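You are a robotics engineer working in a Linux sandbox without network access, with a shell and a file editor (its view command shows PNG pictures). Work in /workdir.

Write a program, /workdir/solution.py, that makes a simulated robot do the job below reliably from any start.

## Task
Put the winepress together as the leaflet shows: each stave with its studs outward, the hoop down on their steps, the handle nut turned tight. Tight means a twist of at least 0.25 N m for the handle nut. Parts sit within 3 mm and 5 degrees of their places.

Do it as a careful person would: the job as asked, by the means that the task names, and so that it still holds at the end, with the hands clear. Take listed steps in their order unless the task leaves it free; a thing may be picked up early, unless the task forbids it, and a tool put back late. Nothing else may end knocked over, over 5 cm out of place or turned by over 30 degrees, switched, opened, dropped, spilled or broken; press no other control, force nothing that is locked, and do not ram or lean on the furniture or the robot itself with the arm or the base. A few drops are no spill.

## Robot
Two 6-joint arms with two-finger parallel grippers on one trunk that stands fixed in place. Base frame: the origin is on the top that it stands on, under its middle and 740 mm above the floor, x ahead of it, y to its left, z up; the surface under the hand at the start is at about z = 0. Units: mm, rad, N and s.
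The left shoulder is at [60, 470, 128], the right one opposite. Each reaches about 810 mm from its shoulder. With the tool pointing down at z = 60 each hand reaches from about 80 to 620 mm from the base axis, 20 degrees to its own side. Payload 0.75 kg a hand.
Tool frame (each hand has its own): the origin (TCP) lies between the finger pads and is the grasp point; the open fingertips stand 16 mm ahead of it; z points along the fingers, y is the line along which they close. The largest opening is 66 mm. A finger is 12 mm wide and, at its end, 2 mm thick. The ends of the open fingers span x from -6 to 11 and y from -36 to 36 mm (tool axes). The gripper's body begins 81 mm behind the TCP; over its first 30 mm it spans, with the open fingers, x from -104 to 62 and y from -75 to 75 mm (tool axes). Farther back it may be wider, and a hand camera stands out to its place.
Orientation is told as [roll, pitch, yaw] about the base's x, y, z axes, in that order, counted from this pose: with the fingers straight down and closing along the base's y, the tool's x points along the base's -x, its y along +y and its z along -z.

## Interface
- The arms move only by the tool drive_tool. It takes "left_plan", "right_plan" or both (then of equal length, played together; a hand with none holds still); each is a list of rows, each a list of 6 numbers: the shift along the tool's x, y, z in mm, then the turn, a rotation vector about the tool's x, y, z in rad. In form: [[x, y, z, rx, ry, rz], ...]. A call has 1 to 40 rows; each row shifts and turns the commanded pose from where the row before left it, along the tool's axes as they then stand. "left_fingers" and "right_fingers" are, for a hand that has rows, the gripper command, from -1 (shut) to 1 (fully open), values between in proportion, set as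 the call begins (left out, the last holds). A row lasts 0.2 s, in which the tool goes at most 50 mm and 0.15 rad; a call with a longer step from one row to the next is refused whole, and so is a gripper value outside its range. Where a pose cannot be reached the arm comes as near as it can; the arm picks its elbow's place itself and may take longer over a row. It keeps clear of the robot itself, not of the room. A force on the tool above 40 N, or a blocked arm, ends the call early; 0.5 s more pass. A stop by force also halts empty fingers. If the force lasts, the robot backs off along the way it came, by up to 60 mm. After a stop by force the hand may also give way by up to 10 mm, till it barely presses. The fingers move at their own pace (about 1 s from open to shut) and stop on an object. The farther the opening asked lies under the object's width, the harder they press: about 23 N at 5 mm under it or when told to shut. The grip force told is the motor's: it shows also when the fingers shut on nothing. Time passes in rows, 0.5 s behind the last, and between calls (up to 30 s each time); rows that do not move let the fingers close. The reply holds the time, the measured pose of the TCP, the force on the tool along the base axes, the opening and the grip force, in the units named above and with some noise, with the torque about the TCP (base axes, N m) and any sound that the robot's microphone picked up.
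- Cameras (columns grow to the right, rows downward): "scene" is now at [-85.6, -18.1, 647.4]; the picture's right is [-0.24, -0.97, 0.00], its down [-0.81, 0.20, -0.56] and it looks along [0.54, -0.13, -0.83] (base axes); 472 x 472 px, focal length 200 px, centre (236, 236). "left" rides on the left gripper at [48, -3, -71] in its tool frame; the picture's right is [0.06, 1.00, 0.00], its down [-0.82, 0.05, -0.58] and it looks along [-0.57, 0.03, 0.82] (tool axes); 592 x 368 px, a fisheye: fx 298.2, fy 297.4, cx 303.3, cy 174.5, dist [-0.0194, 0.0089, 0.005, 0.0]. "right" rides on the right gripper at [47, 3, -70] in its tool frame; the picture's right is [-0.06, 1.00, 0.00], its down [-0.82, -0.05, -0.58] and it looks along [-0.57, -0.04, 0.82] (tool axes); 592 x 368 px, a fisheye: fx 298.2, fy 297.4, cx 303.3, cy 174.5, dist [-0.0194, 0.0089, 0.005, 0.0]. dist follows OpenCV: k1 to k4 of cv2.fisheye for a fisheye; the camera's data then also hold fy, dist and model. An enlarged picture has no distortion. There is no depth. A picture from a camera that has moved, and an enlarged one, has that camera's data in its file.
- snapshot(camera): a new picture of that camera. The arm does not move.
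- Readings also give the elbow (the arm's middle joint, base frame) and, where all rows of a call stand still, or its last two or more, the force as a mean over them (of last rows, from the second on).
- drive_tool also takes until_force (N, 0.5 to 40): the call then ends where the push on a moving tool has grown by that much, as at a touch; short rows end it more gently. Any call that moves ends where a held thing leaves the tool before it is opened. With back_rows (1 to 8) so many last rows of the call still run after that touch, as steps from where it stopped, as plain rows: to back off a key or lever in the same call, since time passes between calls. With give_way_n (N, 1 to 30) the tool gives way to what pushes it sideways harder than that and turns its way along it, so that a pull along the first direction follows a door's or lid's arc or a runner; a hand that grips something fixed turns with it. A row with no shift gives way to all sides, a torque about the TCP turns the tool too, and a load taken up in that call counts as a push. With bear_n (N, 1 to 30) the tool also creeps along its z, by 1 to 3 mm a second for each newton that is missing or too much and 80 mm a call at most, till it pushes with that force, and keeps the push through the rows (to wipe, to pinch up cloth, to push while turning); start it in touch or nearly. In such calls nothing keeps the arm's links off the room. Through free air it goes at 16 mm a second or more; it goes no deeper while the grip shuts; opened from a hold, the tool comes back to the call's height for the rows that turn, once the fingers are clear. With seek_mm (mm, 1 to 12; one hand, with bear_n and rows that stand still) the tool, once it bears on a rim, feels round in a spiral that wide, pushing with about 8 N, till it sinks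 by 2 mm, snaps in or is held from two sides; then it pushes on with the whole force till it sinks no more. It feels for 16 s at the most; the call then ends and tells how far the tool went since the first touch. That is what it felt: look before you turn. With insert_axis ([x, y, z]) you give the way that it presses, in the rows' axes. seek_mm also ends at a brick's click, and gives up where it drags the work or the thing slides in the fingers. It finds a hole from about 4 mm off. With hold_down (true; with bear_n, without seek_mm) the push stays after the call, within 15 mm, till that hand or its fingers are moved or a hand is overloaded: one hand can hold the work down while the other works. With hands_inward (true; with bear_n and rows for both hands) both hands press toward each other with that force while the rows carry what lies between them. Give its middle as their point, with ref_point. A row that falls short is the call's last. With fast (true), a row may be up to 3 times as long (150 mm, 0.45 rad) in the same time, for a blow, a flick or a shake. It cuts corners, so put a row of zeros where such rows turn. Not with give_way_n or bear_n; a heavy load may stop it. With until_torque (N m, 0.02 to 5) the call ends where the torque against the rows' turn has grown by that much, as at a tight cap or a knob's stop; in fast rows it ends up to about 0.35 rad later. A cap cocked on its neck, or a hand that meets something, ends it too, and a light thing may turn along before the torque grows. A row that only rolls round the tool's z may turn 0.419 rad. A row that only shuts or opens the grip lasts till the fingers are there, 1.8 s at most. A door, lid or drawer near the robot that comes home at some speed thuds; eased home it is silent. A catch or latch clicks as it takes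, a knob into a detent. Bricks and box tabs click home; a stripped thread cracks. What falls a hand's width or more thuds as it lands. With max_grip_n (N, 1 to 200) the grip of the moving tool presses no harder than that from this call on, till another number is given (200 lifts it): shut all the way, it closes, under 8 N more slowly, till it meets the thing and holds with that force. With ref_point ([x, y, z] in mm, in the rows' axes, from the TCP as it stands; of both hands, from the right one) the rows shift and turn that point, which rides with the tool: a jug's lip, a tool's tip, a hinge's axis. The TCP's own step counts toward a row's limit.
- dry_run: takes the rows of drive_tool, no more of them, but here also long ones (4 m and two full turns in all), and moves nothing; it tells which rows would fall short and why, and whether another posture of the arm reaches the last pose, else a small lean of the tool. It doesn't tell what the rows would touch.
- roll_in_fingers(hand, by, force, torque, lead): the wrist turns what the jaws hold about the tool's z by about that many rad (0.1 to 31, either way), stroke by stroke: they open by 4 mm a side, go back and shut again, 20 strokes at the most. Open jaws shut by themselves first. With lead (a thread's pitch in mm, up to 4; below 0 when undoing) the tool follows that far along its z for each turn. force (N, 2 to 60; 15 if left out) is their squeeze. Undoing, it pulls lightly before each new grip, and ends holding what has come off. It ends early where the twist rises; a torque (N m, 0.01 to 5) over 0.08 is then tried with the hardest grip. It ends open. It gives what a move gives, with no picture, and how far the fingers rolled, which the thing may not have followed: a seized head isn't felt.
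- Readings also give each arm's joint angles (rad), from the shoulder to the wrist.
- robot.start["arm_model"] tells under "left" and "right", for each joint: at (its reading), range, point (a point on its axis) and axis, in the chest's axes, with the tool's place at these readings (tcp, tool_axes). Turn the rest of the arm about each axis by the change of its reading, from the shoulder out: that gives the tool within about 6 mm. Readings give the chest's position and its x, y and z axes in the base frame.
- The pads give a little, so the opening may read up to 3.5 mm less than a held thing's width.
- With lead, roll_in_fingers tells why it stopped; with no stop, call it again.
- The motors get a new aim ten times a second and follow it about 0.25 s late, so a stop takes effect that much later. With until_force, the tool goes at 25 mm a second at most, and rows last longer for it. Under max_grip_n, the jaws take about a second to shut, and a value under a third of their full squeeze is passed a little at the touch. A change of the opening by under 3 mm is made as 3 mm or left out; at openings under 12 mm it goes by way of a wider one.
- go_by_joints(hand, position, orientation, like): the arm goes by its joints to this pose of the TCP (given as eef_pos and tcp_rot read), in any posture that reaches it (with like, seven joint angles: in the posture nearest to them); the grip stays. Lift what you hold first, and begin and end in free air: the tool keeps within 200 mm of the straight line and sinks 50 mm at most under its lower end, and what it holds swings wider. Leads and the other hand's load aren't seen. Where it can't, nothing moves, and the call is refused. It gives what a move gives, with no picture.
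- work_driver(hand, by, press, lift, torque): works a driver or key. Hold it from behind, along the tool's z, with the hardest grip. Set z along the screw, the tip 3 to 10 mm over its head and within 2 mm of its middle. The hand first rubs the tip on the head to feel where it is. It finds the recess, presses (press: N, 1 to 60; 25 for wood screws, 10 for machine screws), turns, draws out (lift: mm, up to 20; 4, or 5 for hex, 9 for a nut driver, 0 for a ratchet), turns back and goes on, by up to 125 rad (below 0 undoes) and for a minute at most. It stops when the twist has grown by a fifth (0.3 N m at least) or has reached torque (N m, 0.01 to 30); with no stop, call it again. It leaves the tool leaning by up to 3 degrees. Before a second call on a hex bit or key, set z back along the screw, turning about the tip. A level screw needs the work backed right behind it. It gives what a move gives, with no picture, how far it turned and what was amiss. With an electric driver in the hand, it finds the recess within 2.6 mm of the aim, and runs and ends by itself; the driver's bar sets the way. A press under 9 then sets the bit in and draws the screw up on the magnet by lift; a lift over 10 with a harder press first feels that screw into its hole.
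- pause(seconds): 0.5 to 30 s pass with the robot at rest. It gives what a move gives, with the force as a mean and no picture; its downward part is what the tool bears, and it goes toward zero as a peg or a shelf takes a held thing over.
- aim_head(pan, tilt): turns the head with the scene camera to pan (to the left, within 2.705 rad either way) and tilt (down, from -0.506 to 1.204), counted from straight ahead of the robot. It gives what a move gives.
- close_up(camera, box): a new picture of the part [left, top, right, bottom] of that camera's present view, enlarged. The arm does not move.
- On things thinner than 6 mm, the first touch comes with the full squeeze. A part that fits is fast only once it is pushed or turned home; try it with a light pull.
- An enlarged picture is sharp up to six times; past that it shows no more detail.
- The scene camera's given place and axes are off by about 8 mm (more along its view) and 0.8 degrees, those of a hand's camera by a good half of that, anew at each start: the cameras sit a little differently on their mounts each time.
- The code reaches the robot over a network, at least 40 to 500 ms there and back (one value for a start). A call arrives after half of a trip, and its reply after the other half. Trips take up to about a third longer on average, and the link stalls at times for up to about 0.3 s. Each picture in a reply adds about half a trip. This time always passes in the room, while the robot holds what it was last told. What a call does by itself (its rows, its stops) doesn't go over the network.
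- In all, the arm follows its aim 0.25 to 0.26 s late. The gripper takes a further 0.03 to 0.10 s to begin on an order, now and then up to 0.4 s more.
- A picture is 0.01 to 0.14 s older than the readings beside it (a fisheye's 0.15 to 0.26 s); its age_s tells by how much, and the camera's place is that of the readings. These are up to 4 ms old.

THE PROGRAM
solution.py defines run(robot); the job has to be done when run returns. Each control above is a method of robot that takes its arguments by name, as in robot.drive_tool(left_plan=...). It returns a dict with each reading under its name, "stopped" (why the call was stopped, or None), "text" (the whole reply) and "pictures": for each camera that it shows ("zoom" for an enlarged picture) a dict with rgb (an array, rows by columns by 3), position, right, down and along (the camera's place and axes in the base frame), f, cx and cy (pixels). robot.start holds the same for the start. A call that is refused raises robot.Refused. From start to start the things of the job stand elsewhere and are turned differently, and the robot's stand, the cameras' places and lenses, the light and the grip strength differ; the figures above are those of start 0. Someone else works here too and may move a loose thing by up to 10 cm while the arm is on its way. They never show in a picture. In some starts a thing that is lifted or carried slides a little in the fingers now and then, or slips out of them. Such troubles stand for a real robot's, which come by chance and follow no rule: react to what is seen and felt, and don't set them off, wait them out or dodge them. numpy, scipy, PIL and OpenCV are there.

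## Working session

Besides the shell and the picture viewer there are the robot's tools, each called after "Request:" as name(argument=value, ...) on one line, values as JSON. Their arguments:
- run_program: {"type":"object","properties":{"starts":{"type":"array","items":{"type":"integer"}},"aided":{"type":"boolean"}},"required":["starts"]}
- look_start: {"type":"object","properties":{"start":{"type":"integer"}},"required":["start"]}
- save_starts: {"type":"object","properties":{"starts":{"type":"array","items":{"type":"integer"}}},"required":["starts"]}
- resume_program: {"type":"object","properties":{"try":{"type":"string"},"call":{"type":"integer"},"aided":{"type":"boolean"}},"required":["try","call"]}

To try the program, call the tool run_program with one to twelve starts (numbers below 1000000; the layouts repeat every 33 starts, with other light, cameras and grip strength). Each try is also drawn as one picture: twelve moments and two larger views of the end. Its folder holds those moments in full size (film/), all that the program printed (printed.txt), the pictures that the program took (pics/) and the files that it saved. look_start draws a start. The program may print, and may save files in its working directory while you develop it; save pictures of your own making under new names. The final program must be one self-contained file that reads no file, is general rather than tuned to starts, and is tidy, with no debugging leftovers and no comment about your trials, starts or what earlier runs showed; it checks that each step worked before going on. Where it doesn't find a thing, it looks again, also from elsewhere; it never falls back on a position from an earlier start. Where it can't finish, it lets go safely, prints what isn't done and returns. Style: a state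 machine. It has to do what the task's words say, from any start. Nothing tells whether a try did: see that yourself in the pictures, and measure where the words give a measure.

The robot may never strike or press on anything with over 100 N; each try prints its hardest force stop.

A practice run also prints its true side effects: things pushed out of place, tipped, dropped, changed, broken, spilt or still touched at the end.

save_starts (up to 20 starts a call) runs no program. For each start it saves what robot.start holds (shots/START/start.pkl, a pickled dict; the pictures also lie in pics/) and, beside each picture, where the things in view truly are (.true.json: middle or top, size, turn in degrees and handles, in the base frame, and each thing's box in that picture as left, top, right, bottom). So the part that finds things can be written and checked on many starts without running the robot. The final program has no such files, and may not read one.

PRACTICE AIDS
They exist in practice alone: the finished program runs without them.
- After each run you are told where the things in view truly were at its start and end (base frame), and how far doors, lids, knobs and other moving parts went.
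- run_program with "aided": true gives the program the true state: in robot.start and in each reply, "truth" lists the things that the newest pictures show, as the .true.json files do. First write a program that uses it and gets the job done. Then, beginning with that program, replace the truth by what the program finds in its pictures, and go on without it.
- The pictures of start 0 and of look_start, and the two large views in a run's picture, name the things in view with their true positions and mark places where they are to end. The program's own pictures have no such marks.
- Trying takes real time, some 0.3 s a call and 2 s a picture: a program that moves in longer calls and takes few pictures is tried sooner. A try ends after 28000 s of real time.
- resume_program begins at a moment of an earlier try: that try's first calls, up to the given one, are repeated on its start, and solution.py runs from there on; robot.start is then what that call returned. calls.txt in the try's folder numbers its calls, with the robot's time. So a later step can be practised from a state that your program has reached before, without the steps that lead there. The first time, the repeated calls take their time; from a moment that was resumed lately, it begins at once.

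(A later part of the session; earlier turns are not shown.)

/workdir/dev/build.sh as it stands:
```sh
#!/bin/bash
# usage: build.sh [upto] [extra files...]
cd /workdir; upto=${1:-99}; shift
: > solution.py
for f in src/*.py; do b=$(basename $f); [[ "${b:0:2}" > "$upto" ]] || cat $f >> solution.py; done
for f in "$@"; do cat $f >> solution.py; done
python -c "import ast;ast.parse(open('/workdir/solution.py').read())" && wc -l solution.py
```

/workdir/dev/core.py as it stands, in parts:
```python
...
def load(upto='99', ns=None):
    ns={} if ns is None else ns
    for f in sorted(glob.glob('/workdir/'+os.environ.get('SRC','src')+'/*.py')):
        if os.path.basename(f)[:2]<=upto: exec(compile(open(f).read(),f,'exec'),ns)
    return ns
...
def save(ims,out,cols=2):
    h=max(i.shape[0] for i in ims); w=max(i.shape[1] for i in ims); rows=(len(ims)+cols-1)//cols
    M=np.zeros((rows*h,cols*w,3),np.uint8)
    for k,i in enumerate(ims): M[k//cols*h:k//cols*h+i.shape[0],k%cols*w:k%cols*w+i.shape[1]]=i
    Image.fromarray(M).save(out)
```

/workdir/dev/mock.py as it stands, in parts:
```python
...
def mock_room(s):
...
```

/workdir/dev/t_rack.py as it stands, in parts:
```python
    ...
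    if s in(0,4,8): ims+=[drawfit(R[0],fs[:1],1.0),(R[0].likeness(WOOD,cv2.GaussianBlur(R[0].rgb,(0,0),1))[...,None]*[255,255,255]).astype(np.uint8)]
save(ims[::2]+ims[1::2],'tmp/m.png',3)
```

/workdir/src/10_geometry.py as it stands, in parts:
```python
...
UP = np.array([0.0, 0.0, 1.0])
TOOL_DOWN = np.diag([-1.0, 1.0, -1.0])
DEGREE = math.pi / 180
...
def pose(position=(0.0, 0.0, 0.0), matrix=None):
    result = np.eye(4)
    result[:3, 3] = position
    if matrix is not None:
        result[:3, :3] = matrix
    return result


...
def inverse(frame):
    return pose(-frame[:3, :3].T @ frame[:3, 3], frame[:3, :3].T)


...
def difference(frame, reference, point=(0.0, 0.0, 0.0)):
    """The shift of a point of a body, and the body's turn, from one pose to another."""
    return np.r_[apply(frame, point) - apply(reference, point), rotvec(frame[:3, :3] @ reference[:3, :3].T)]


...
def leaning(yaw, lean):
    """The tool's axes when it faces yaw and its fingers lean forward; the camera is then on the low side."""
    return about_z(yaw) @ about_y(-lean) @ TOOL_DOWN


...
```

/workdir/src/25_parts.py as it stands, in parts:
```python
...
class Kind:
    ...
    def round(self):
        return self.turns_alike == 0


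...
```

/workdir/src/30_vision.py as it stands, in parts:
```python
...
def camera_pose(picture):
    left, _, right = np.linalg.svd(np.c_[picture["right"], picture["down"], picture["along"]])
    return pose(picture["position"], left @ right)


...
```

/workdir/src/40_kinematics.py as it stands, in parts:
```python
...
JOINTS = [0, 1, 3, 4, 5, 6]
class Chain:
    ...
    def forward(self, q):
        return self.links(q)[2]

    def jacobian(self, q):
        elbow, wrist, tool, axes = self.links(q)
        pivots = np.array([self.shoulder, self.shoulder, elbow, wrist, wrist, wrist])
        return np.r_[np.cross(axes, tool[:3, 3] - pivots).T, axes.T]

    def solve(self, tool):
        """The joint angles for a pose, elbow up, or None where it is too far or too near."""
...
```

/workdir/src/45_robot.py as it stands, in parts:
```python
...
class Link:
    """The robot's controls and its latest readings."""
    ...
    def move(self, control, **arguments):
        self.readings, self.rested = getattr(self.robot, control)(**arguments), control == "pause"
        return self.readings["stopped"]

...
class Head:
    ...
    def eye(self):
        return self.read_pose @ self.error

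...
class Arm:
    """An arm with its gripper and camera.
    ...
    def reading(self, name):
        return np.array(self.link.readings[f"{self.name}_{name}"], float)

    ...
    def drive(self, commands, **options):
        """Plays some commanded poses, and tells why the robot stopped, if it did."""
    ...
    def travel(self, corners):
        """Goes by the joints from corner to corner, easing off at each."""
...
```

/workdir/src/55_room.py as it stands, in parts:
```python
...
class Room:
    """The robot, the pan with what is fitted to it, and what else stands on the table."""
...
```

Request:
run_program(starts=[0,12])

```text
start 0: the program ran to its end; ended at 223 s after 178 calls; force stops 0; side effects: none; picture: runs/012_start0/film.png
truly, at the start (base frame, mm): press pan middle [393.0, -157.0, 100.0], turned 179.0 degrees; stave middle [435.0, 259.0, 62.0], turned -92.0 degrees; stave middle [433.0, 211.0, 62.0], turned -92.0 degrees; stave middle [431.0, 163.0, 62.0], turned -92.0 degrees; stave middle [429.0, 115.0, 62.0], turned -92.0 degrees; stave middle [427.0, 67.0, 62.0], turned -92.0 degrees; stave middle [385.0, 261.0, 62.0], turned -92.0 degrees; stave middle [383.0, 213.0, 62.0], turned -92.0 degrees; stave middle [381.0, 165.0, 62.0], turned -92.0 degrees; stave middle [379.0, 117.0, 62.0], turned -92.0 degrees; stave middle [377.0, 69.0, 62.0], turned -92.0 degrees; hoop middle [422.0, -386.0, 9.0], turned -94.0 degrees; drain disc middle [211.0, -250.0, 11.0], turned 93.0 degrees; pressing plate middle [230.0, -410.0, 15.0], turned 86.0 degrees; spacer block middle [529.0, -515.0, 15.0], turned -152.0 degrees; spacer block middle [347.0, -616.0, 15.0], turned -24.0 degrees
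truly, at the end (base frame, mm): press pan middle [393.0, -157.0, 100.0], turned 179.0 degrees; stave middle [435.0, 259.0, 62.0], turned -92.0 degrees; stave middle [433.0, 211.0, 62.0], turned -92.0 degrees; stave middle [431.0, 163.0, 62.0], turned -92.0 degrees; stave middle [429.0, 115.0, 62.0], turned -92.0 degrees; stave middle [427.0, 67.0, 62.0], turned -92.0 degrees; stave middle [385.0, 261.0, 62.0], turned -92.0 degrees; stave middle [383.0, 213.0, 62.0], turned -92.0 degrees; stave middle [381.0, 165.0, 62.0], turned -92.0 degrees; stave middle [379.0, 117.0, 62.0], turned -92.0 degrees; stave middle [377.0, 69.0, 62.0], turned -92.0 degrees; hoop middle [422.0, -386.0, 9.0], turned -94.0 degrees; drain disc middle [211.0, -250.0, 11.0], turned 93.0 degrees; pressing plate middle [230.0, -410.0, 15.0], turned 86.0 degrees; spacer block middle [529.0, -515.0, 15.0], turned -152.0 degrees; spacer block middle [347.0, -616.0, 15.0], turned -24.0 degrees
pan [ 397.86 -168.97   -0.  ] 88.76227595059187
left mount [ 1.59 -2.4  -5.36  0.   -0.   -0.01] 0.97 [0.34 0.57 0.39 0.01 0.01 0.  ]
left pan 0.88 [-0.95  9.96  5.11 -2.99  4.05  4.57]
left pan 0.82 [-0.84 -0.02  0.81 -0.38 -0.21  0.12]
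left pan 0.91 [ 0.16  0.41  0.64  0.13  0.12 -0.09]
left pan 0.88 [-0.58  0.43  0.47  0.08  0.24  0.11]
left pan 0.88 [ 0.19 -0.15 -0.22 -0.23 -0.02  0.  ]
[ 0.88  1.07 -0.5  -4.96  0.44 -6.54] 53.0 4.239127242
[[1.39 1.1  1.49 2.53 2.98 2.87 2.93 2.3  0.64 1.67 1.22 0.98]
 [1.48 1.28 2.32 3.23 2.12 0.72 2.97 0.57 3.61 1.24 0.71 0.3 ]
 [3.81 0.51 1.97 5.59 2.78 1.06 2.88 1.31 2.9  1.7  3.32 1.93]
 [2.44 3.29 1.28 3.89 1.26 1.15 2.23 1.58 3.21 3.27 1.39 3.3 ]]
right mount [-9.96  0.16  7.61 -0.   -0.01 -0.  ] 0.77 [0.41 0.61 0.74 0.01 0.01 0.  ]
right pan 0.85 [-3.17 -9.27 -2.63  0.42  1.01 -3.14]
right pan 0.71 [0.13 2.68 2.   0.73 0.48 0.72]
right pan 0.68 [-1.05  1.34  2.37  0.6  -0.04  0.38]
right pan 0.67 [ 0.31  1.4  -0.64 -0.03  0.01  0.28]
right pan 0.89 [-0.96 -0.23  0.45  0.07 -0.07  0.2 ]
[ 1.1   0.   -0.29 -1.38 -0.89 -4.72] 159.9 7.963842414
[[0.3  3.83 1.07 1.1  3.75 2.9  5.52 2.5  3.55 4.06 1.96 5.93]
 [3.92 1.73 1.51 3.95 1.12 1.99 1.84 1.35 3.89 0.57 2.46 2.6 ]
 [0.52 2.09 1.83 0.59 0.75 3.99 0.93 0.92 2.34 3.77 3.21 4.14]
 [4.14 3.02 1.78 3.42 0.9  5.65 1.67 1.93 2.36 0.7  3.2  2.69]]
pan [ 393.78 -162.9     0.  ] 89.40057093645879 misfit 2.1337431418314803 [-0.29 -0.53  0.21 -0.    0.   -0.  ] [-0.07  0.07 -0.84 -0.    0.    0.  ]
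[('leaflet', array([ 549.84, -146.39,    9.35])), ('rack', array([407.92, 166.54,  -0.  ])), ('stave', array([429.88,  69.8 ,   6.  ])), ('hoop', array([ 424.66, -385.52,   -0.  ])), ('pressing plate', array([ 232.65, -409.88,   -0.  ])), ('drain disc', array([ 211.98, -249.62,   -0.  ])), ('spacer block', array([ 532.01, -514.37,   -0.  ])), ('spacer block', array([ 349.46, -615.48,   -0.  ])), ('thrust washer', array([311.18,  80.14,  -0.  ])), ('handle nut', array([ 87.13, 182.55,  -0.  ]))]

start 12: the program ran to its end; ended at 237 s after 176 calls; force stops 0; side effects: none; picture: runs/012_start12/film.png
truly, at the start (base frame, mm): press pan middle [215.0, 59.0, 100.0], turned 105.0 degrees; stave middle [395.0, 421.0, 62.0], turned -90.0 degrees; stave middle [395.0, 373.0, 62.0], turned -90.0 degrees; stave middle [395.0, 325.0, 62.0], turned -90.0 degrees; stave middle [395.0, 277.0, 62.0], turned -90.0 degrees; stave middle [395.0, 229.0, 62.0], turned -90.0 degrees; stave middle [345.0, 421.0, 62.0], turned -90.0 degrees; stave middle [345.0, 373.0, 62.0], turned -90.0 degrees; stave middle [345.0, 325.0, 62.0], turned -90.0 degrees; stave middle [345.0, 277.0, 62.0], turned -90.0 degrees; stave middle [345.0, 229.0, 62.0], turned -90.0 degrees; hoop middle [462.0, -181.0, 9.0], turned -77.0 degrees; drain disc middle [213.0, -164.0, 11.0], turned 4.0 degrees; pressing plate middle [143.0, -323.0, 15.0], turned -54.0 degrees; spacer block middle [326.0, -340.0, 15.0], turned -151.0 degrees; spacer block middle [441.0, -380.0, 15.0], turned -78.0 degrees
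truly, at the end (base frame, mm): press pan middle [215.0, 59.0, 100.0], turned 105.0 degrees; stave middle [395.0, 421.0, 62.0], turned -90.0 degrees; stave middle [395.0, 373.0, 62.0], turned -90.0 degrees; stave middle [395.0, 325.0, 62.0], turned -90.0 degrees; stave middle [395.0, 277.0, 62.0], turned -90.0 degrees; stave middle [395.0, 229.0, 62.0], turned -90.0 degrees; stave middle [345.0, 421.0, 62.0], turned -90.0 degrees; stave middle [345.0, 373.0, 62.0], turned -90.0 degrees; stave middle [345.0, 325.0, 62.0], turned -90.0 degrees; stave middle [345.0, 277.0, 62.0], turned -90.0 degrees; stave middle [345.0, 229.0, 62.0], turned -90.0 degrees; hoop middle [462.0, -181.0, 9.0], turned -77.0 degrees; drain disc middle [213.0, -164.0, 11.0], turned 4.0 degrees; pressing plate middle [143.0, -323.0, 15.0], turned -54.0 degrees; spacer block middle [326.0, -340.0, 15.0], turned -151.0 degrees; spacer block middle [441.0, -380.0, 15.0], turned -78.0 degrees
pan [228.13  55.68  -0.  ] 14.737403433127596
left mount [-6.64  0.94  3.85 -0.    0.   -0.  ] 0.97 [0.35 0.6  0.4  0.01 0.01 0.  ]
left pan 0.92 [-13.76  13.16  -1.97   2.12   0.04   0.28]
left pan 0.8 [-2.14  0.87 -2.89 -0.01  0.47 -0.4 ]
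left pan 0.8 [-0.73  0.33 -0.1  -0.04  0.24  0.01]
left pan 0.89 [-0.33 -0.98  1.15 -0.2   0.1   0.08]
left pan 0.92 [-0.29  0.45 -0.23 -0.03  0.3  -0.01]
[-0.67  0.71 -0.96  1.13 -2.64 -1.07] 64.5 4.424061966
[[5.47 4.21 1.54 2.26 4.25 2.16 2.33 4.36 3.17 5.85 1.96 1.29]
 [1.09 3.79 0.59 3.1  1.16 2.17 3.27 1.76 1.86 1.09 1.17 2.38]
 [1.94 3.28 0.9  3.03 2.41 1.8  1.58 2.93 6.   2.08 0.74 3.01]
 [2.04 2.27 1.49 6.17 1.02 4.91 1.19 3.64 5.13 2.69 4.24 3.05]]
right mount [ 3.24  0.14 -5.48 -0.01  0.    0.  ] 0.96 [0.34 0.59 0.39 0.01 0.01 0.  ]
right pan 0.93 [-13.64   9.87   3.22   1.27  -0.67   2.27]
right pan 0.83 [-1.38 -3.1  -0.71 -0.18 -0.57 -0.29]
right pan 0.84 [-0.25 -0.7   0.32 -0.12 -0.07 -0.05]
right pan 0.88 [ 0.03 -0.09  0.72  0.07 -0.05 -0.06]
right pan 0.83 [ 0.52 -0.24  0.77  0.05  0.02 -0.12]
[-1.66  0.12  0.01  0.7   2.63  3.74] 165.6 7.273828599
[[1.15 2.91 2.86 1.15 0.88 2.5  1.75 0.7  1.21 6.45 2.45 6.49]
 [1.07 5.58 3.91 2.23 1.55 0.83 1.8  0.68 0.98 3.61 3.16 5.04]
 [4.39 1.97 3.26 3.32 2.42 5.97 2.04 3.16 0.68 4.37 3.93 1.19]
 [1.74 1.62 2.9  3.43 3.22 1.88 2.16 1.53 0.44 2.18 4.23 2.96]]
pan [210.15  54.87   0.  ] 13.702894930317198 misfit 1.9044879085193496 [-0.06  0.46  0.5   0.   -0.    0.  ] [-0.2   0.39  0.21  0.    0.    0.  ]
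[('leaflet', array([457.57,  79.72,  -0.03])), ('rack', array([377.34, 322.34,  -0.  ])), ('stave', array([400.72, 225.93,   6.  ])), ('hoop', array([ 461.94, -187.18,   -0.  ])), ('pressing plate', array([ 139.43, -324.54,   -0.  ])), ('drain disc', array([ 211.9 , -166.73,   -0.  ])), ('spacer block', array([ 321.93, -344.36,   -0.  ])), ('spacer block', array([ 437.92, -387.  ,   -0.  ])), ('thrust washer', array([178.62, 224.32,  -0.  ])), ('handle nut', array([352.96, 498.35,  -0.  ]))]
```

```bash
cd /workdir; python - <<'EOF'
import pickle,numpy as np
np.set_printoptions(precision=1,suppress=True,linewidth=190)
L=pickle.load(open('runs/012_start12/servo.pkl','rb'))
L=[e for e in L if e['h']=='left']
k0=[i for i,e in enumerate(L) if e['n']==2][0]
for i in range(1,k0+26):
    e,p=L[i],L[i-1]
    print(e['n'],'want',(e['goal']-e['a0'])*1e3,'daim',(e['aim']-p['aim'])*1e3,'dread',(e['read']-e['a0'])*1e3,'r-aim',(e['read']-e['aim'])*1e3) if e['n']==2 else print(e['n'],'ways',e['w'],'r-aim',(e['read']-e['aim'])*1e3,'err',(e['read']-e['goal'])*1e3,e['read'].round(1))
EOF
```

```text
18 ways [ 1.  1. -1. -1. -1.  1.] r-aim [-0.1  4.3 11.4  0.1  8.9  2.8] err [-10.2  11.3  -3.9  -1.5   5.2  -6.8] [ 1.2  0.   1.6 -0.   1.5  0.2]
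13 ways [ 1. -1.  1. -1. -1.  1.] r-aim [-3.7  6.5 -2.  12.6  2.8 -4.3] err [ -3.6 -19.8   0.6  12.5  -6.1  -7. ] [ 2.1 -1.   2.7 -0.9  1.   1.4]
33 ways [-1.  1.  1.  1. -1. -1.] r-aim [ -2.5  -9.1  -0.7 -12.1   5.5   9.3] err [ -5.9   6.4   1.3 -19.7   2.6  10.6] [ 0.1 -0.6  2.6  0.9  1.3 -1.8]
21 ways [ 1.  1. -1. -1.  1. -1.] r-aim [-1.9  2.6 24.4  0.  -6.2  4.1] err [ 7.6 11.7 11.2  7.2 -3.6 -5.2] [ 0.9  0.7  0.7  0.3  2.  -2.2]
49 ways [ 1.  1. -1.  1. -1.  1.] r-aim [-0.4  3.1 19.9  1.3 -1.1  0.1] err [ 1.5  0.5 -3.9  5.6 -2.9 -1. ] [ 1.3  0.6  0.7 -0.1  2.   2.4]
2 want [-10.7 -40.5  59.6  -0.2 -19.7  -9.6] daim [-17.6 -62.3  74.9   0.1 -21.2 -12.4] dread [-13.5 -26.1  51.9  -1.3 -17.5 -12. ] r-aim [ 3.8 39.5 -1.8 -0.1  1.1  0.7]
2 want [  2.8 -14.4   7.7   1.1  -2.2   2.4] daim [  9.8 -14.4   7.7   1.1  -2.2   5.4] dread [ 3.9 -8.4 -5.7  0.9  6.6  4.2] r-aim [ -2.   45.6 -15.2  -0.3   9.9  -0.5]
2 want [-1.2 -6.  13.4  0.2 -8.8 -1.8] daim [-8.2 -6.  13.4 -0.  -8.8 -4.8] dread [ -2.3 -12.3  27.1   0.2 -12.   -1.2] r-aim [ 3.8 39.3 -1.6 -0.1  6.7  3.1]
2 want [  1.2   6.3 -13.7   0.1   3.2  -0.6] daim [  8.2  28.3 -27.7   0.   11.2   0. ] dread [ 2.1 -0.7 -6.4 -0.2  2.7 -1.5] r-aim [-2.3 10.4 19.7 -0.4 -1.8  1.6]
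2 want [ 16.   26.  -33.7   1.1   8.8  17.6] daim [ 16.   26.  -33.7   1.1   8.8  20.6] dread [ 21.9  13.2 -22.7  -0.1   0.9  19.1] r-aim [ 3.7 -2.4 30.7 -1.6 -9.7  0. ]
2 want [ -5.9  12.7 -11.    1.3   7.9  -1.4] daim [-12.9  12.7 -11.    1.3   7.9  -4.4] dread [-12.8  19.4 -20.5   0.7  10.2  -1.6] r-aim [ 3.8  4.3 21.2 -2.2 -7.5  2.8]
2 want [ 6.9 -6.6  9.5  0.6 -2.3  0.2] daim [ 13.9 -28.6  23.5  -0.  -10.3   0. ] dread [ 9.5 -3.  12.6  2.4 -6.2  0. ] r-aim [-0.6 29.9 10.3  0.3 -3.4  2.9]
2 want [-2.6 -3.7 -3.1 -1.9  3.9  0.2] daim [ -9.6  -3.7 -17.1  -6.9  11.9   0. ] dread [-5.  -6.7 -2.6 -4.1  5.7 -2.1] r-aim [ 4.  26.9 24.8  3.  -9.6  0.8]
2 want [ -3.1  20.5 -27.9   1.7   7.8  -3.9] daim [ -3.1  42.5 -27.9   6.7   7.8  -3.9] dread [ -3.5  14.9 -22.1   0.3   6.2  -2.8] r-aim [  3.6  -0.7  30.6  -3.3 -11.1   1.9]
2 want [ 0.4  5.6 -5.8  1.3  1.5 -1.1] daim [ 0.   5.6 -5.8  1.3  1.5 -1.1] dread [ 0.   4.6 -5.3 -0.   0.7 -0. ] r-aim [  3.6  -1.7  31.1  -4.7 -12.    3. ]
2 want [ 0.4  1.  -0.5  1.4  0.8 -1.1] daim [ 0.   1.   0.   1.4 -0.  -1.1] dread [ 0.3  4.4 -5.   0.8  1.3  0.5] r-aim [  3.9   1.7  26.2  -5.3 -10.7   4.6]
2 want [ 0.1 -3.4  4.5  0.6 -0.5 -1.6] daim [  0.  -25.4  18.5   0.   -0.   -1.6] dread [-0.3 -0.5  1.4  2.9  8.9 -1. ] r-aim [ 3.6 26.7  9.1 -2.3 -1.8  5.2]
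2 want [ -6.1  17.5 -51.1  -3.5  24.   -9.4] daim [ -6.1  39.5 -65.1  -8.5  24.   -9.4] dread [-10.   21.4 -58.2  -1.   21.4  -9.9] r-aim [-0.3  8.6 15.9  5.2 -4.4  4.7]
2 want [ 3.9 -3.9  7.1 -2.5  2.6  0.5] daim [ 10.9 -25.9  21.1  -2.5   2.6   0. ] dread [ 9.2 -0.5  7.3 -3.   3.1 -1.4] r-aim [-2.  34.   2.1  4.7 -3.9  3.3]
2 want [-5.3 -3.4 -0.1  0.5 -0.5  1.9] daim [-12.3  -3.4   0.    0.   -0.    4.9] dread [-8.1 -4.3 10.7  0.3 -3.5  1.4] r-aim [ 2.2 33.1 12.8  5.  -7.4 -0.2]
2 want [  2.8   0.9 -10.8   0.2   3.    0.5] daim [  9.8  -0.  -24.8   0.    3.    0. ] dread [  8.4  -0.5 -29.1  -3.6  10.    0.9] r-aim [ 0.8 32.6  8.6  1.4 -0.4  0.7]
2 want [  4.6 -18.4  77.7   5.3 -46.   12.5] daim [  4.6 -18.4  91.7  10.3 -54.   12.5] dread [  3.2  -4.6  66.7   6.  -42.6   9.7] r-aim [ -0.6  46.4 -16.4  -2.8  11.   -2.1]
2 want [  1.4 -13.8  11.   -0.8  -3.4   2.8] daim [  1.4 -13.8  11.    0.   -3.4   2.8] dread [  2.1 -12.3  12.   -0.4  -4.4   3.9] r-aim [  0.1  47.9 -15.4  -3.2   9.9  -1.1]
2 want [-0.7 -1.5 -1.  -0.3  1.  -1.1] daim [  0.   -1.5 -15.   -0.    9.   -4.1] dread [ 1.4 -3.9 -4.  -1.6  6.5  0.3] r-aim [ 1.5 45.5 -4.3 -4.9  7.4  3.3]
2 want [-2.1  2.4  2.9  1.3 -5.5 -1.4] daim [ -9.1  24.4  16.9   1.3 -13.5  -1.4] dread [ -5.3  -1.7   9.3   4.4 -10.7  -2.3] r-aim [  5.3  19.4 -11.9  -1.8  10.2   2.4]
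2 want [ -2.4   7.7 -16.7  -3.5  11.7  -5.2] daim [ -2.4   7.7 -30.7  -8.5  19.7  -5.2] dread [ -2.8   2.5 -15.2  -3.6   9.7  -3.9] r-aim [ 4.9 14.3  3.7  3.2  0.2  3.7]
2 want [ 0.4  5.2 -1.6  0.   1.9 -1.4] daim [ 0.   5.2 -1.6  0.   1.9 -1.4] dread [-0.4  0.6 -0.8 -0.1 -2.7 -1.5] r-aim [ 4.5  9.6  4.4  3.1 -4.4  3.6]
2 want [ 0.8  4.6 -0.7  0.1  4.6  0.1] daim [ 0.   4.6  0.  -0.   4.6  0. ] dread [-0.4  9.1 -2.6  0.1  9.  -0.8] r-aim [ 4.1 14.1  1.8  3.2 -0.   2.8]
2 want [ 1.2 -4.5  1.8  0.1 -4.4  1. ] daim [  8.2 -26.5  15.8  -0.  -12.4   4. ] dread [  3.1  -5.2  20.2  -0.6 -11.8   5.9] r-aim [-1.1 35.3  6.2  2.6  0.6  4.7]
2 want [ 15.4   5.5 -28.1   1.5  13.3  12.4] daim [ 15.4  27.5 -42.1   6.5  21.3  12.4] dread [ 20.8   1.  -21.1  -0.5  10.1   8.1] r-aim [  4.3   8.8  27.2  -4.5 -10.6   0.4]
2 want [-5.3  4.5 -7.   2.1  3.2  4.3] daim [-12.3   4.5  -7.    2.1   3.2   4.3] dread [-10.7   1.8 -10.3   3.6   4.9   2. ] r-aim [ 5.9  6.1 23.9 -3.  -8.9 -1.9]
```

```bash
cd /workdir; cat > dev/e2.py <<'EOF'
import pickle,time
def run(robot):
    room=Room(robot); log=[]; rng=np.random.default_rng(0)
    for a in room.arms:
        a.link.move('go_by_joints',hand=a.name,position=[float(v) for v in a.reading('eef_pos')+[0,0,6]],orientation=[0.,0.,0.],like=[float(v) for v in a.reading('joint angles')])
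        a.command=pose(robot.start[a.name+'_eef_pos']+6*UP,TOOL_DOWN); a.sag=a.angles-a.chain.solve(a.command)
        a.travel([a.home])
    a=room.arms[0]
    def rec(tag): log.append(dict(tag=tag,read=a.angles,aim=a.chain.solve(a.command),F=np.r_[a.reading('contact_force'),a.reading('wrist_torque')],t=room.link.readings['clock']))
    for r,z,lean in ((300,200,0),(440,200,0),(520,190,0),(620,200,30)):
        q0=a.chain.solve(pose([60+r*math.cos(.2),470+r*math.sin(.2),z],leaning(.2,lean*DEGREE))); a.travel([q0]); rec('go')
        aim=a.chain.solve(a.command)
        for k in range(45):
            d=rng.normal(size=6)*np.array([5,12,12,5,8,4])/1000*(rng.random(6)<0.5)+0.25*(q0-aim)*(k%3==0)
            aim=aim+d; a.drive([a.chain.forward(aim)]); rec('step')
            room.link.move('pause',seconds=0.5); rec('wait')
            if k%9==0: room.link.move('pause',seconds=3); rec('long')
    pickle.dump(log,open('servo.pkl','wb'))
EOF
dev/build.sh 58 dev/e2.py
```

```text
1385 solution.py
```

Request:
run_program(starts=[0])

```text
start 0: the program ran to its end; ended at 458 s after 388 calls; force stops 0; side effects: none; picture: runs/013_start0/film.png
truly, at the start (base frame, mm): press pan middle [393.0, -157.0, 100.0], turned 179.0 degrees; stave middle [435.0, 259.0, 62.0], turned -92.0 degrees; stave middle [433.0, 211.0, 62.0], turned -92.0 degrees; stave middle [431.0, 163.0, 62.0], turned -92.0 degrees; stave middle [429.0, 115.0, 62.0], turned -92.0 degrees; stave middle [427.0, 67.0, 62.0], turned -92.0 degrees; stave middle [385.0, 261.0, 62.0], turned -92.0 degrees; stave middle [383.0, 213.0, 62.0], turned -92.0 degrees; stave middle [381.0, 165.0, 62.0], turned -92.0 degrees; stave middle [379.0, 117.0, 62.0], turned -92.0 degrees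; stave middle [377.0, 69.0, 62.0], turned -92.0 degrees; hoop middle [422.0, -386.0, 9.0], turned -94.0 degrees; drain disc middle [211.0, -250.0, 11.0], turned 93.0 degrees; pressing plate middle [230.0, -410.0, 15.0], turned 86.0 degrees; spacer block middle [529.0, -515.0, 15.0], turned -152.0 degrees; spacer block middle [347.0, -616.0, 15.0], turned -24.0 degrees
truly, at the end (base frame, mm): press pan middle [393.0, -157.0, 100.0], turned 179.0 degrees; stave middle [435.0, 259.0, 62.0], turned -92.0 degrees; stave middle [433.0, 211.0, 62.0], turned -92.0 degrees; stave middle [431.0, 163.0, 62.0], turned -92.0 degrees; stave middle [429.0, 115.0, 62.0], turned -92.0 degrees; stave middle [427.0, 67.0, 62.0], turned -92.0 degrees; stave middle [385.0, 261.0, 62.0], turned -92.0 degrees; stave middle [383.0, 213.0, 62.0], turned -92.0 degrees; stave middle [381.0, 165.0, 62.0], turned -92.0 degrees; stave middle [379.0, 117.0, 62.0], turned -92.0 degrees; stave middle [377.0, 69.0, 62.0], turned -92.0 degrees; hoop middle [422.0, -386.0, 9.0], turned -94.0 degrees; drain disc middle [211.0, -250.0, 11.0], turned 93.0 degrees; pressing plate middle [230.0, -410.0, 15.0], turned 86.0 degrees; spacer block middle [529.0, -515.0, 15.0], turned -152.0 degrees; spacer block middle [347.0, -616.0, 15.0], turned -24.0 degrees
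```

```bash
cd /workdir; cat > dev/s1.py <<'EOF'
exec(open('/workdir/dev/mock.py').read())
import matplotlib; matplotlib.use('Agg'); import matplotlib.pyplot as plt
L=pickle.load(open('runs/013_start0/servo.pkl','rb')); ch=mock_room(0).arms[0].chain
G=[i for i,e in enumerate(L) if e['tag']=='go']+[len(L)]
fig,ax=plt.subplots(6,2,figsize=(13,12))
for c,g in enumerate((0,2)):
    S=L[G[g]:G[g+1]]; q0=S[0]['read']
    for j in range(6):
        ax[j,c].plot([1e3*(e['aim'][j]-q0[j]) for e in S],'r-',lw=1); ax[j,c].plot([1e3*(e['read'][j]-q0[j]) for e in S],'k.-',ms=3,lw=.7); ax[j,c].grid()
        tau=np.array([ch.jacobian(e['read']).T@(e['F']*[1e-3,1e-3,1e-3,1,1,1]) for e in S]); t=ax[j,c].twinx(); t.plot(tau[:,j],'b-',lw=.5)
plt.tight_layout(); plt.savefig('tmp/m.png',dpi=90)
for g in range(4):
    S=L[G[g]:G[g+1]]
    for tag in('wait','long'): print(g,tag,1e3*np.sqrt(np.mean([(b['read']-a['read'])**2 for a,b in zip(S,S[1:]) if b['tag']==tag],0)))
EOF
python dev/s1.py
```

```text
Traceback (most recent call last):
  File "/workdir/dev/s1.py", line 2, in <module>
    import matplotlib; matplotlib.use('Agg'); import matplotlib.pyplot as plt
    ^^^^^^^^^^^^^^^^^
ModuleNotFoundError: No module named 'matplotlib'
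```

```bash
cd /workdir; cat >> dev/core.py <<'EOF'
def plot(series,w=560,h=170,title=''):
    im=np.full((h,w,3),255,np.uint8); cols=[(220,0,0),(0,0,0),(0,0,255),(0,160,0),(200,120,0)]
    lo=min(min(s) for s in series); hi=max(max(s) for s in series)+1e-9; n=max(len(s) for s in series)
    for s,c in zip(series,cols):
        p=np.c_[np.arange(len(s))/max(n-1,1)*(w-1),(hi-np.array(s))/(hi-lo)*(h-8)+4]
        cv2.polylines(im,[(p*8).astype(np.int32)],False,c,1,cv2.LINE_AA,3)
    cv2.putText(im,f'{title} {lo:.1f}..{hi:.1f}',(3,12),0,.4,(0,100,0),1,cv2.LINE_AA); im[-1]=0; im[:,-1]=0
    return im
EOF
cat > dev/s1.py <<'EOF'
exec(open('/workdir/dev/mock.py').read())
L=pickle.load(open('runs/013_start0/servo.pkl','rb')); ch=mock_room(0).arms[0].chain
G=[i for i,e in enumerate(L) if e['tag']=='go']+[len(L)]; ims=[]
for j in range(6):
    for c,g in enumerate((0,2)):
        S=L[G[g]:G[g+1]]; q0=S[0]['read']
        ims.append(plot([[1e3*(e['aim'][j]-q0[j]) for e in S],[1e3*(e['read'][j]-q0[j]) for e in S]],title=f'post{g} j{j}'))
save(ims,'tmp/m.png',2)
for g in range(4):
    S=L[G[g]:G[g+1]]
    for tag in('wait','long'): print(g,tag,1e3*np.sqrt(np.mean([(b['read']-a['read'])**2 for a,b in zip(S,S[1:]) if b['tag']==tag],0)))
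EOF
python dev/s1.py
```

```text
0 wait [0.52 0.83 1.14 1.01 0.95 0.81]
0 long [0.56 0.73 0.98 0.44 0.4  0.58]
1 wait [0.62 0.87 1.87 0.76 1.13 0.64]
1 long [0.4  1.04 0.92 0.01 0.57 1.05]
2 wait [0.37 1.19 1.87 0.8  1.68 0.47]
2 long [0.43 1.52 3.67 0.44 1.99 0.49]
3 wait [0.51 1.56 2.14 0.95 2.66 1.14]
3 long [0.25 1.01 3.6  0.47 2.2  1.05]
```

View /workdir/tmp/m.png

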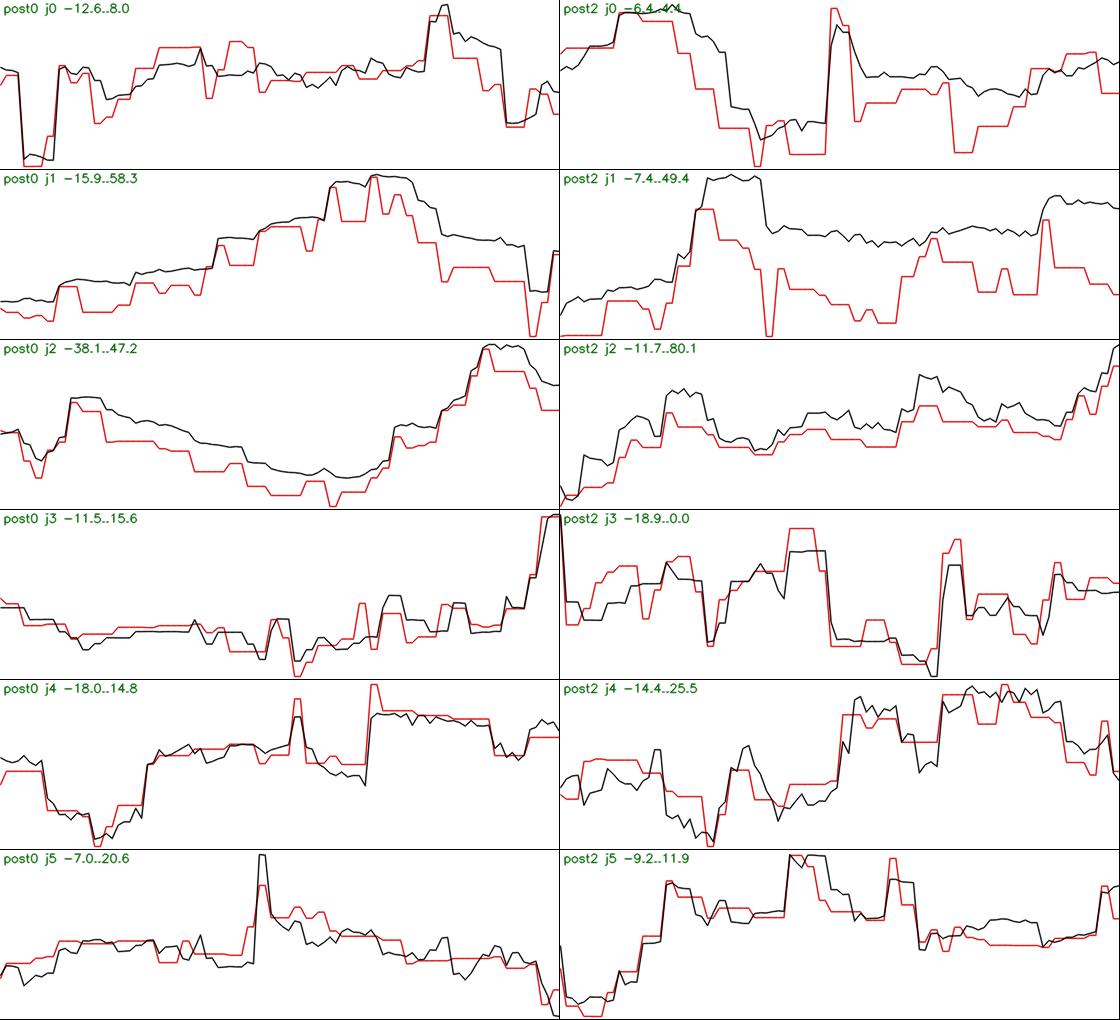

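```bash
cd /workdir; cat > dev/s2.py <<'EOF'
exec(open('/workdir/dev/mock.py').read())
st,raw=pickle.load(open('runs/009_start20/log.pkl','rb'))
class R: start=st
l=Link(R); a=Arm(l,'left'); D=[];C=[];J=[]
for e in raw:
    if e['h']=='left':
        l.readings=e['read']; q=a.reading('joint angles')[JOINTS]; J.append(q)
        if e['kind']=='move': D.append(difference(a.read_pose,a.chain.forward(q)))
        else: C.append(difference(camera_pose(e['pic'])@inverse(a.read_mount),a.chain.forward(q)))
S=[1,1,1,1e3,1e3,1e3]
D=np.array(D)*S;C=np.array(C)*S; print(D.mean(0),D.std(0)); print(C.mean(0),C.std(0))
J=np.array(J); print((J[:8]/(2*np.pi/4096)).round(2))
print([e['read']['left_joint angles'] for e in raw[5:9]]); print(raw[8]['pic']['position'],raw[8]['pic']['right']) if raw[8]['kind']=='pic' else print(raw[7]['pic']['position'],raw[7]['pic']['right'])
for j in range(6):
    z=np.exp(2j*np.pi*J[:,j]/(2*np.pi/4096)).mean(); print(j,abs(z).round(2),(np.angle(z)/2/np.pi).round(2),end=' | ')
EOF
python dev/s2.py
```

```text
[ 0.15  0.12  0.05 -0.71 -0.08  0.97] [0.26 0.22 0.33 1.12 0.93 1.15]
[ 0.29 -0.01 -0.06 -1.17 -0.9   1.27] [0.38 0.35 0.49 1.2  1.67 1.08]
[[  64.54 -318.78 1111.49    4.56 1254.9    64.54]
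 [ 763.37 -100.39 1018.27   -3.26  909.4     1.96]
 [ 765.98  181.23  747.73   -4.56 1119.31    1.96]
 [ 765.98  181.23  747.73   -4.56 1119.31    1.96]
 [ 812.27  245.77  648.64   -4.56 1157.12  730.78]
 [ 812.27  245.77  648.64   -4.56 1157.12  730.78]
 [ 810.96  387.88  413.3    -3.26 1250.34 1406.15]
 [ 810.96  387.88  413.3    -3.26 1250.34 1406.15]]
[[1.175, 0.278, 0.0, 1.147, -0.007, 1.717, 0.003], [1.246, 0.377, 0.0, 0.995, -0.007, 1.775, 1.121], [1.246, 0.377, 0.0, 0.995, -0.007, 1.775, 1.121], [1.244, 0.595, 0.0, 0.634, -0.005, 1.918, 2.157]]
[159.4  37.8 315.2] [0.07 1.   0.01]
0 0.18 -0.44 | 1 0.21 -0.04 | 2 0.39 0.09 | 3 0.26 -0.34 | 4 0.21 -0.1 | 5 0.16 -0.03 | 
```

```bash
cd /workdir; python - <<'EOF'
s=open('dev/e2.py').read()
s=s.replace("read=a.angles,","read=a.reading('joint angles')[JOINTS],pose=a.read_pose,cmd=a.command,")
s=s.replace("range(45)","range(36)").replace("if k%9==0: room.link.move('pause',seconds=3); rec('long')","""if k%12==0:
                for _ in range(3): room.link.move('pause',seconds=0.5); rec('long')""").replace("(440,200,0),","")
open('dev/e2.py','w').write(s)
EOF
dev/build.sh 58 dev/e2.py
```

```text
1386 solution.py
```

Request:
run_program(starts=[0])

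```text
start 0: the program ran to its end; ended at 268 s after 250 calls; force stops 0; side effects: none; picture: runs/014_start0/film.png
truly, at the start (base frame, mm): press pan middle [393.0, -157.0, 100.0], turned 179.0 degrees; stave middle [435.0, 259.0, 62.0], turned -92.0 degrees; stave middle [433.0, 211.0, 62.0], turned -92.0 degrees; stave middle [431.0, 163.0, 62.0], turned -92.0 degrees; stave middle [429.0, 115.0, 62.0], turned -92.0 degrees; stave middle [427.0, 67.0, 62.0], turned -92.0 degrees; stave middle [385.0, 261.0, 62.0], turned -92.0 degrees; stave middle [383.0, 213.0, 62.0], turned -92.0 degrees; stave middle [381.0, 165.0, 62.0], turned -92.0 degrees; stave middle [379.0, 117.0, 62.0], turned -92.0 degrees; stave middle [377.0, 69.0, 62.0], turned -92.0 degrees; hoop middle [422.0, -386.0, 9.0], turned -94.0 degrees; drain disc middle [211.0, -250.0, 11.0], turned 93.0 degrees; pressing plate middle [230.0, -410.0, 15.0], turned 86.0 degrees; spacer block middle [529.0, -515.0, 15.0], turned -152.0 degrees; spacer block middle [347.0, -616.0, 15.0], turned -24.0 degrees
truly, at the end (base frame, mm): press pan middle [393.0, -157.0, 100.0], turned 179.0 degrees; stave middle [435.0, 259.0, 62.0], turned -92.0 degrees; stave middle [433.0, 211.0, 62.0], turned -92.0 degrees; stave middle [431.0, 163.0, 62.0], turned -92.0 degrees; stave middle [429.0, 115.0, 62.0], turned -92.0 degrees; stave middle [427.0, 67.0, 62.0], turned -92.0 degrees; stave middle [385.0, 261.0, 62.0], turned -92.0 degrees; stave middle [383.0, 213.0, 62.0], turned -92.0 degrees; stave middle [381.0, 165.0, 62.0], turned -92.0 degrees; stave middle [379.0, 117.0, 62.0], turned -92.0 degrees; stave middle [377.0, 69.0, 62.0], turned -92.0 degrees; hoop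 middle [422.0, -386.0, 9.0], turned -94.0 degrees; drain disc middle [211.0, -250.0, 11.0], turned 93.0 degrees; pressing plate middle [230.0, -410.0, 15.0], turned 86.0 degrees; spacer block middle [529.0, -515.0, 15.0], turned -152.0 degrees; spacer block middle [347.0, -616.0, 15.0], turned -24.0 degrees
```

```bash
cd /workdir; cat > dev/s1.py <<'EOF'
exec(open('/workdir/dev/mock.py').read())
L=pickle.load(open('runs/014_start0/servo.pkl','rb')); ch=mock_room(0).arms[0].chain
G=[i for i,e in enumerate(L) if e['tag']=='go']+[len(L)]; ims=[]; K=np.array([1,1,1,1e3,1e3,1e3])
for j in range(6):
    for c,g in enumerate((0,1)):
        S=L[G[g]:G[g+1]]; q0=S[0]['read']
        ims.append(plot([[1e3*(e['aim'][j]-q0[j]) for e in S],[1e3*(e['read'][j]-q0[j]) for e in S]],title=f'post{g} j{j}'))
save(ims,'tmp/m.png',2)
for g in range(3):
    S=L[G[g]:G[g+1]]
    for tag in('wait','long'): print(g,tag,1e3*np.sqrt(np.mean([(b['read']-a['read'])**2 for a,b in zip(S,S[1:]) if b['tag']==tag],0)),np.sqrt(np.mean([(K*difference(b['pose'],a['pose']))**2 for a,b in zip(S,S[1:]) if b['tag']==tag],0)/2))
    print('pose-fk',np.std([K*difference(e['pose'],ch.forward(e['read'])) for e in S],0))
    for j in (0,3): print(sorted({round(e['read'][j]*1000) for e in S}))
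EOF
python dev/s1.py
```

```text
0 wait [0.5  1.17 0.88 0.17 0.69 0.33] [0.12 0.15 0.22 0.33 0.95 0.17]
0 long [0.   0.   0.   0.   0.33 0.67] [0.05 0.07 0.07 0.13 0.65 0.53]
pose-fk [0.19 0.29 0.27 0.72 1.25 1.11]
[-213, -206, -204, -202, -201, -199, -195]
[-7, -5, -3, -2, 0, 2]
1 wait [0.5  0.75 2.32 1.09 1.31 0.83] [0.17 0.15 0.52 0.63 1.29 0.64]
1 long [0.   0.75 1.   0.67 0.33 0.  ] [0.14 0.04 0.21 0.14 0.65 0.  ]
pose-fk [0.19 0.35 0.37 0.67 1.15 0.68]
[-208, -206, -204, -202, -201, -199, -197, -195, -194]
[-5, -3, -2, 0, 2, 3, 5, 7, 9, 10, 12, 16, 17]
2 wait [0.6  1.2  1.66 0.5  2.68 0.62] [0.21 0.11 0.32 0.6  1.56 0.26]
2 long [0.   0.67 0.33 0.33 0.67 0.  ] [0.06 0.04 0.09 0.43 0.47 0.21]
pose-fk [0.19 0.47 0.41 0.76 1.03 1.32]
[-222, -220, -218, -215, -213, -211, -209, -208, -206, -204, -202, -197]
[-14, -12, -10, -9, -7, -5, -3, -2, 0, 2, 3]
```

View /workdir/tmp/m.png

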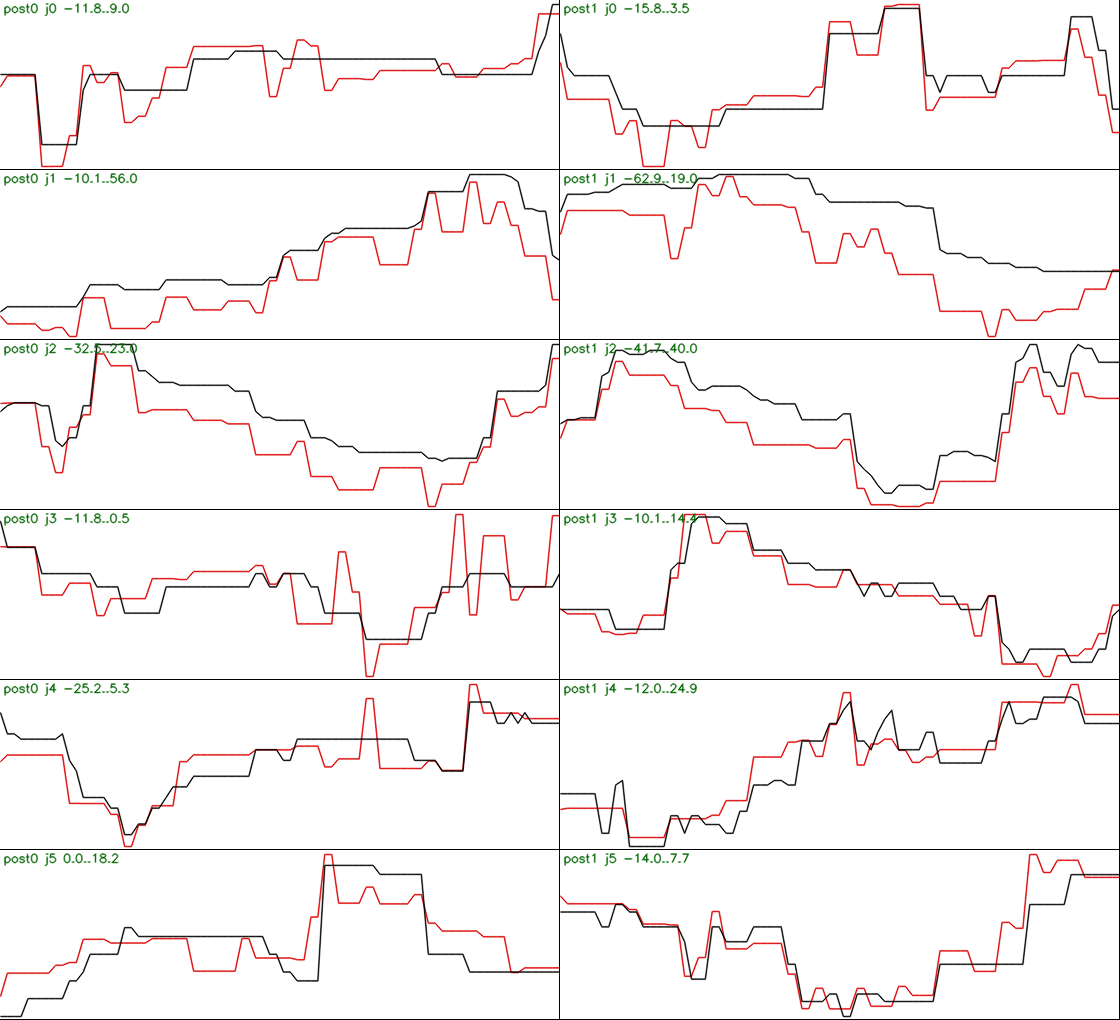

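```bash
cd /workdir; cat > dev/s3.py <<'EOF'
exec(open('/workdir/dev/mock.py').read())
L=pickle.load(open('runs/014_start0/servo.pkl','rb')); ch=mock_room(0).arms[0].chain
G=[i for i,e in enumerate(L) if e['tag']=='go']+[len(L)]
W=1/np.array([.08,.08,.08,.0007,.0007,.0007])
def fuse(e):
    q=e['read']; J=ch.jacobian(q)*W[:,None]; return q+np.linalg.solve(J.T@J+np.eye(6)/.0006**2,J.T@(W*difference(e['pose'],ch.forward(q))))
for e in L: e['q']=fuse(e); e['tau']=ch.jacobian(e['q']).T@(e['F']*[1e-3,1e-3,1e-3,1,1,1])
if __name__=='__main__':
  for g in range(3):
    S=[e for e in L[G[g]:G[g+1]] if e['tag'] in('wait','long')]
    X=np.array([np.r_[e['aim']-e['q'],1] for e in S]); Y=np.array([e['tau'] for e in S])
    B=np.linalg.lstsq(X,Y,rcond=None)[0]; print(S[0]['q']); print(np.c_[B.T,(Y-X@B).std(0),Y.min(0),Y.max(0),1e3*X.min(0)[:6],1e3*X.max(0)[:6]].round(1))
EOF
python dev/s3.py
```

```text
[-0.2  -0.17  1.87 -0.    1.46 -0.01]
[[ -35.    -5.2    0.9   -4.8   -2.    12.2   -0.1    0.1   -0.4    0.4   -5.4    2.9]
 [ -14.7  -55.3 -118.5  -19.   -38.5   -8.9   -1.3    0.3   -1.2    1.6  -20.2   -1.3]
 [  36.   149.3 -293.5 -112.8 -187.8  -25.6   -0.9    0.6   -3.2    3.   -16.3    2.4]
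 [ -43.9   -2.9    3.6  -23.9   -2.6    0.3    0.     0.1   -0.2    0.3   -3.8    6.1]
 [  16.9  120.5 -117.6  -50.9 -124.5    0.4    0.1    0.2   -2.1    1.7   -6.8    8.2]
 [  -2.5    1.1   -0.9   -2.     0.7   -4.     0.     0.    -0.1    0.1   -4.4    6.7]]
[-0.2   0.65  0.76  0.    1.76  0.  ]
[[ -27.1   -2.8    5.4    2.9    9.2  -10.3   -0.     0.2   -0.3    0.4   -4.8    2.1]
 [ 211.2  -40.3 -163.5  193.1 -267.6 -187.2   -1.6    0.8   -2.     2.9  -36.2   -0.3]
 [ 310.5  109.8 -234.9  279.4 -520.1 -323.7    0.4    1.4   -5.     4.6  -23.9    0.1]
 [ -10.3   -1.3    1.    -3.8    5.8   -7.4   -0.     0.1   -0.1    0.2   -4.     2.5]
 [ 200.3  149.3 -154.3  175.2 -404.7 -220.7    1.5    0.9   -4.8    3.5   -5.8   10.1]
 [  -7.3    0.5   -1.5   -5.1   -1.6    2.4   -0.     0.    -0.1    0.1   -2.6    6.6]]
[-0.2   0.62  0.85 -0.01  1.16  0.  ]
[[ -75.2    1.4   11.6   15.8   23.4   43.1    0.1    0.3   -0.8    0.7   -3.2    4.4]
 [  -0.5  -60.5 -295.5   -5.2 -326.8   67.3   -5.     1.    -2.5    3.8  -36.7   -2.9]
 [  61.6   94.9 -443.5  -31.2 -572.   111.5   -4.7    1.6   -4.3    5.   -21.2   -3.8]
 [ -18.7    1.9    0.3   -2.3    2.1   -1.6    0.     0.1   -0.2    0.2   -6.8    5.1]
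 [  51.8  124.9 -290.2  -33.2 -405.4   72.2   -2.2    1.    -4.2    3.8   -9.1   12.6]
 [  -4.3    1.    -1.3   -4.6   -1.5   -4.3    0.     0.    -0.1    0.1   -4.     7.5]]
```

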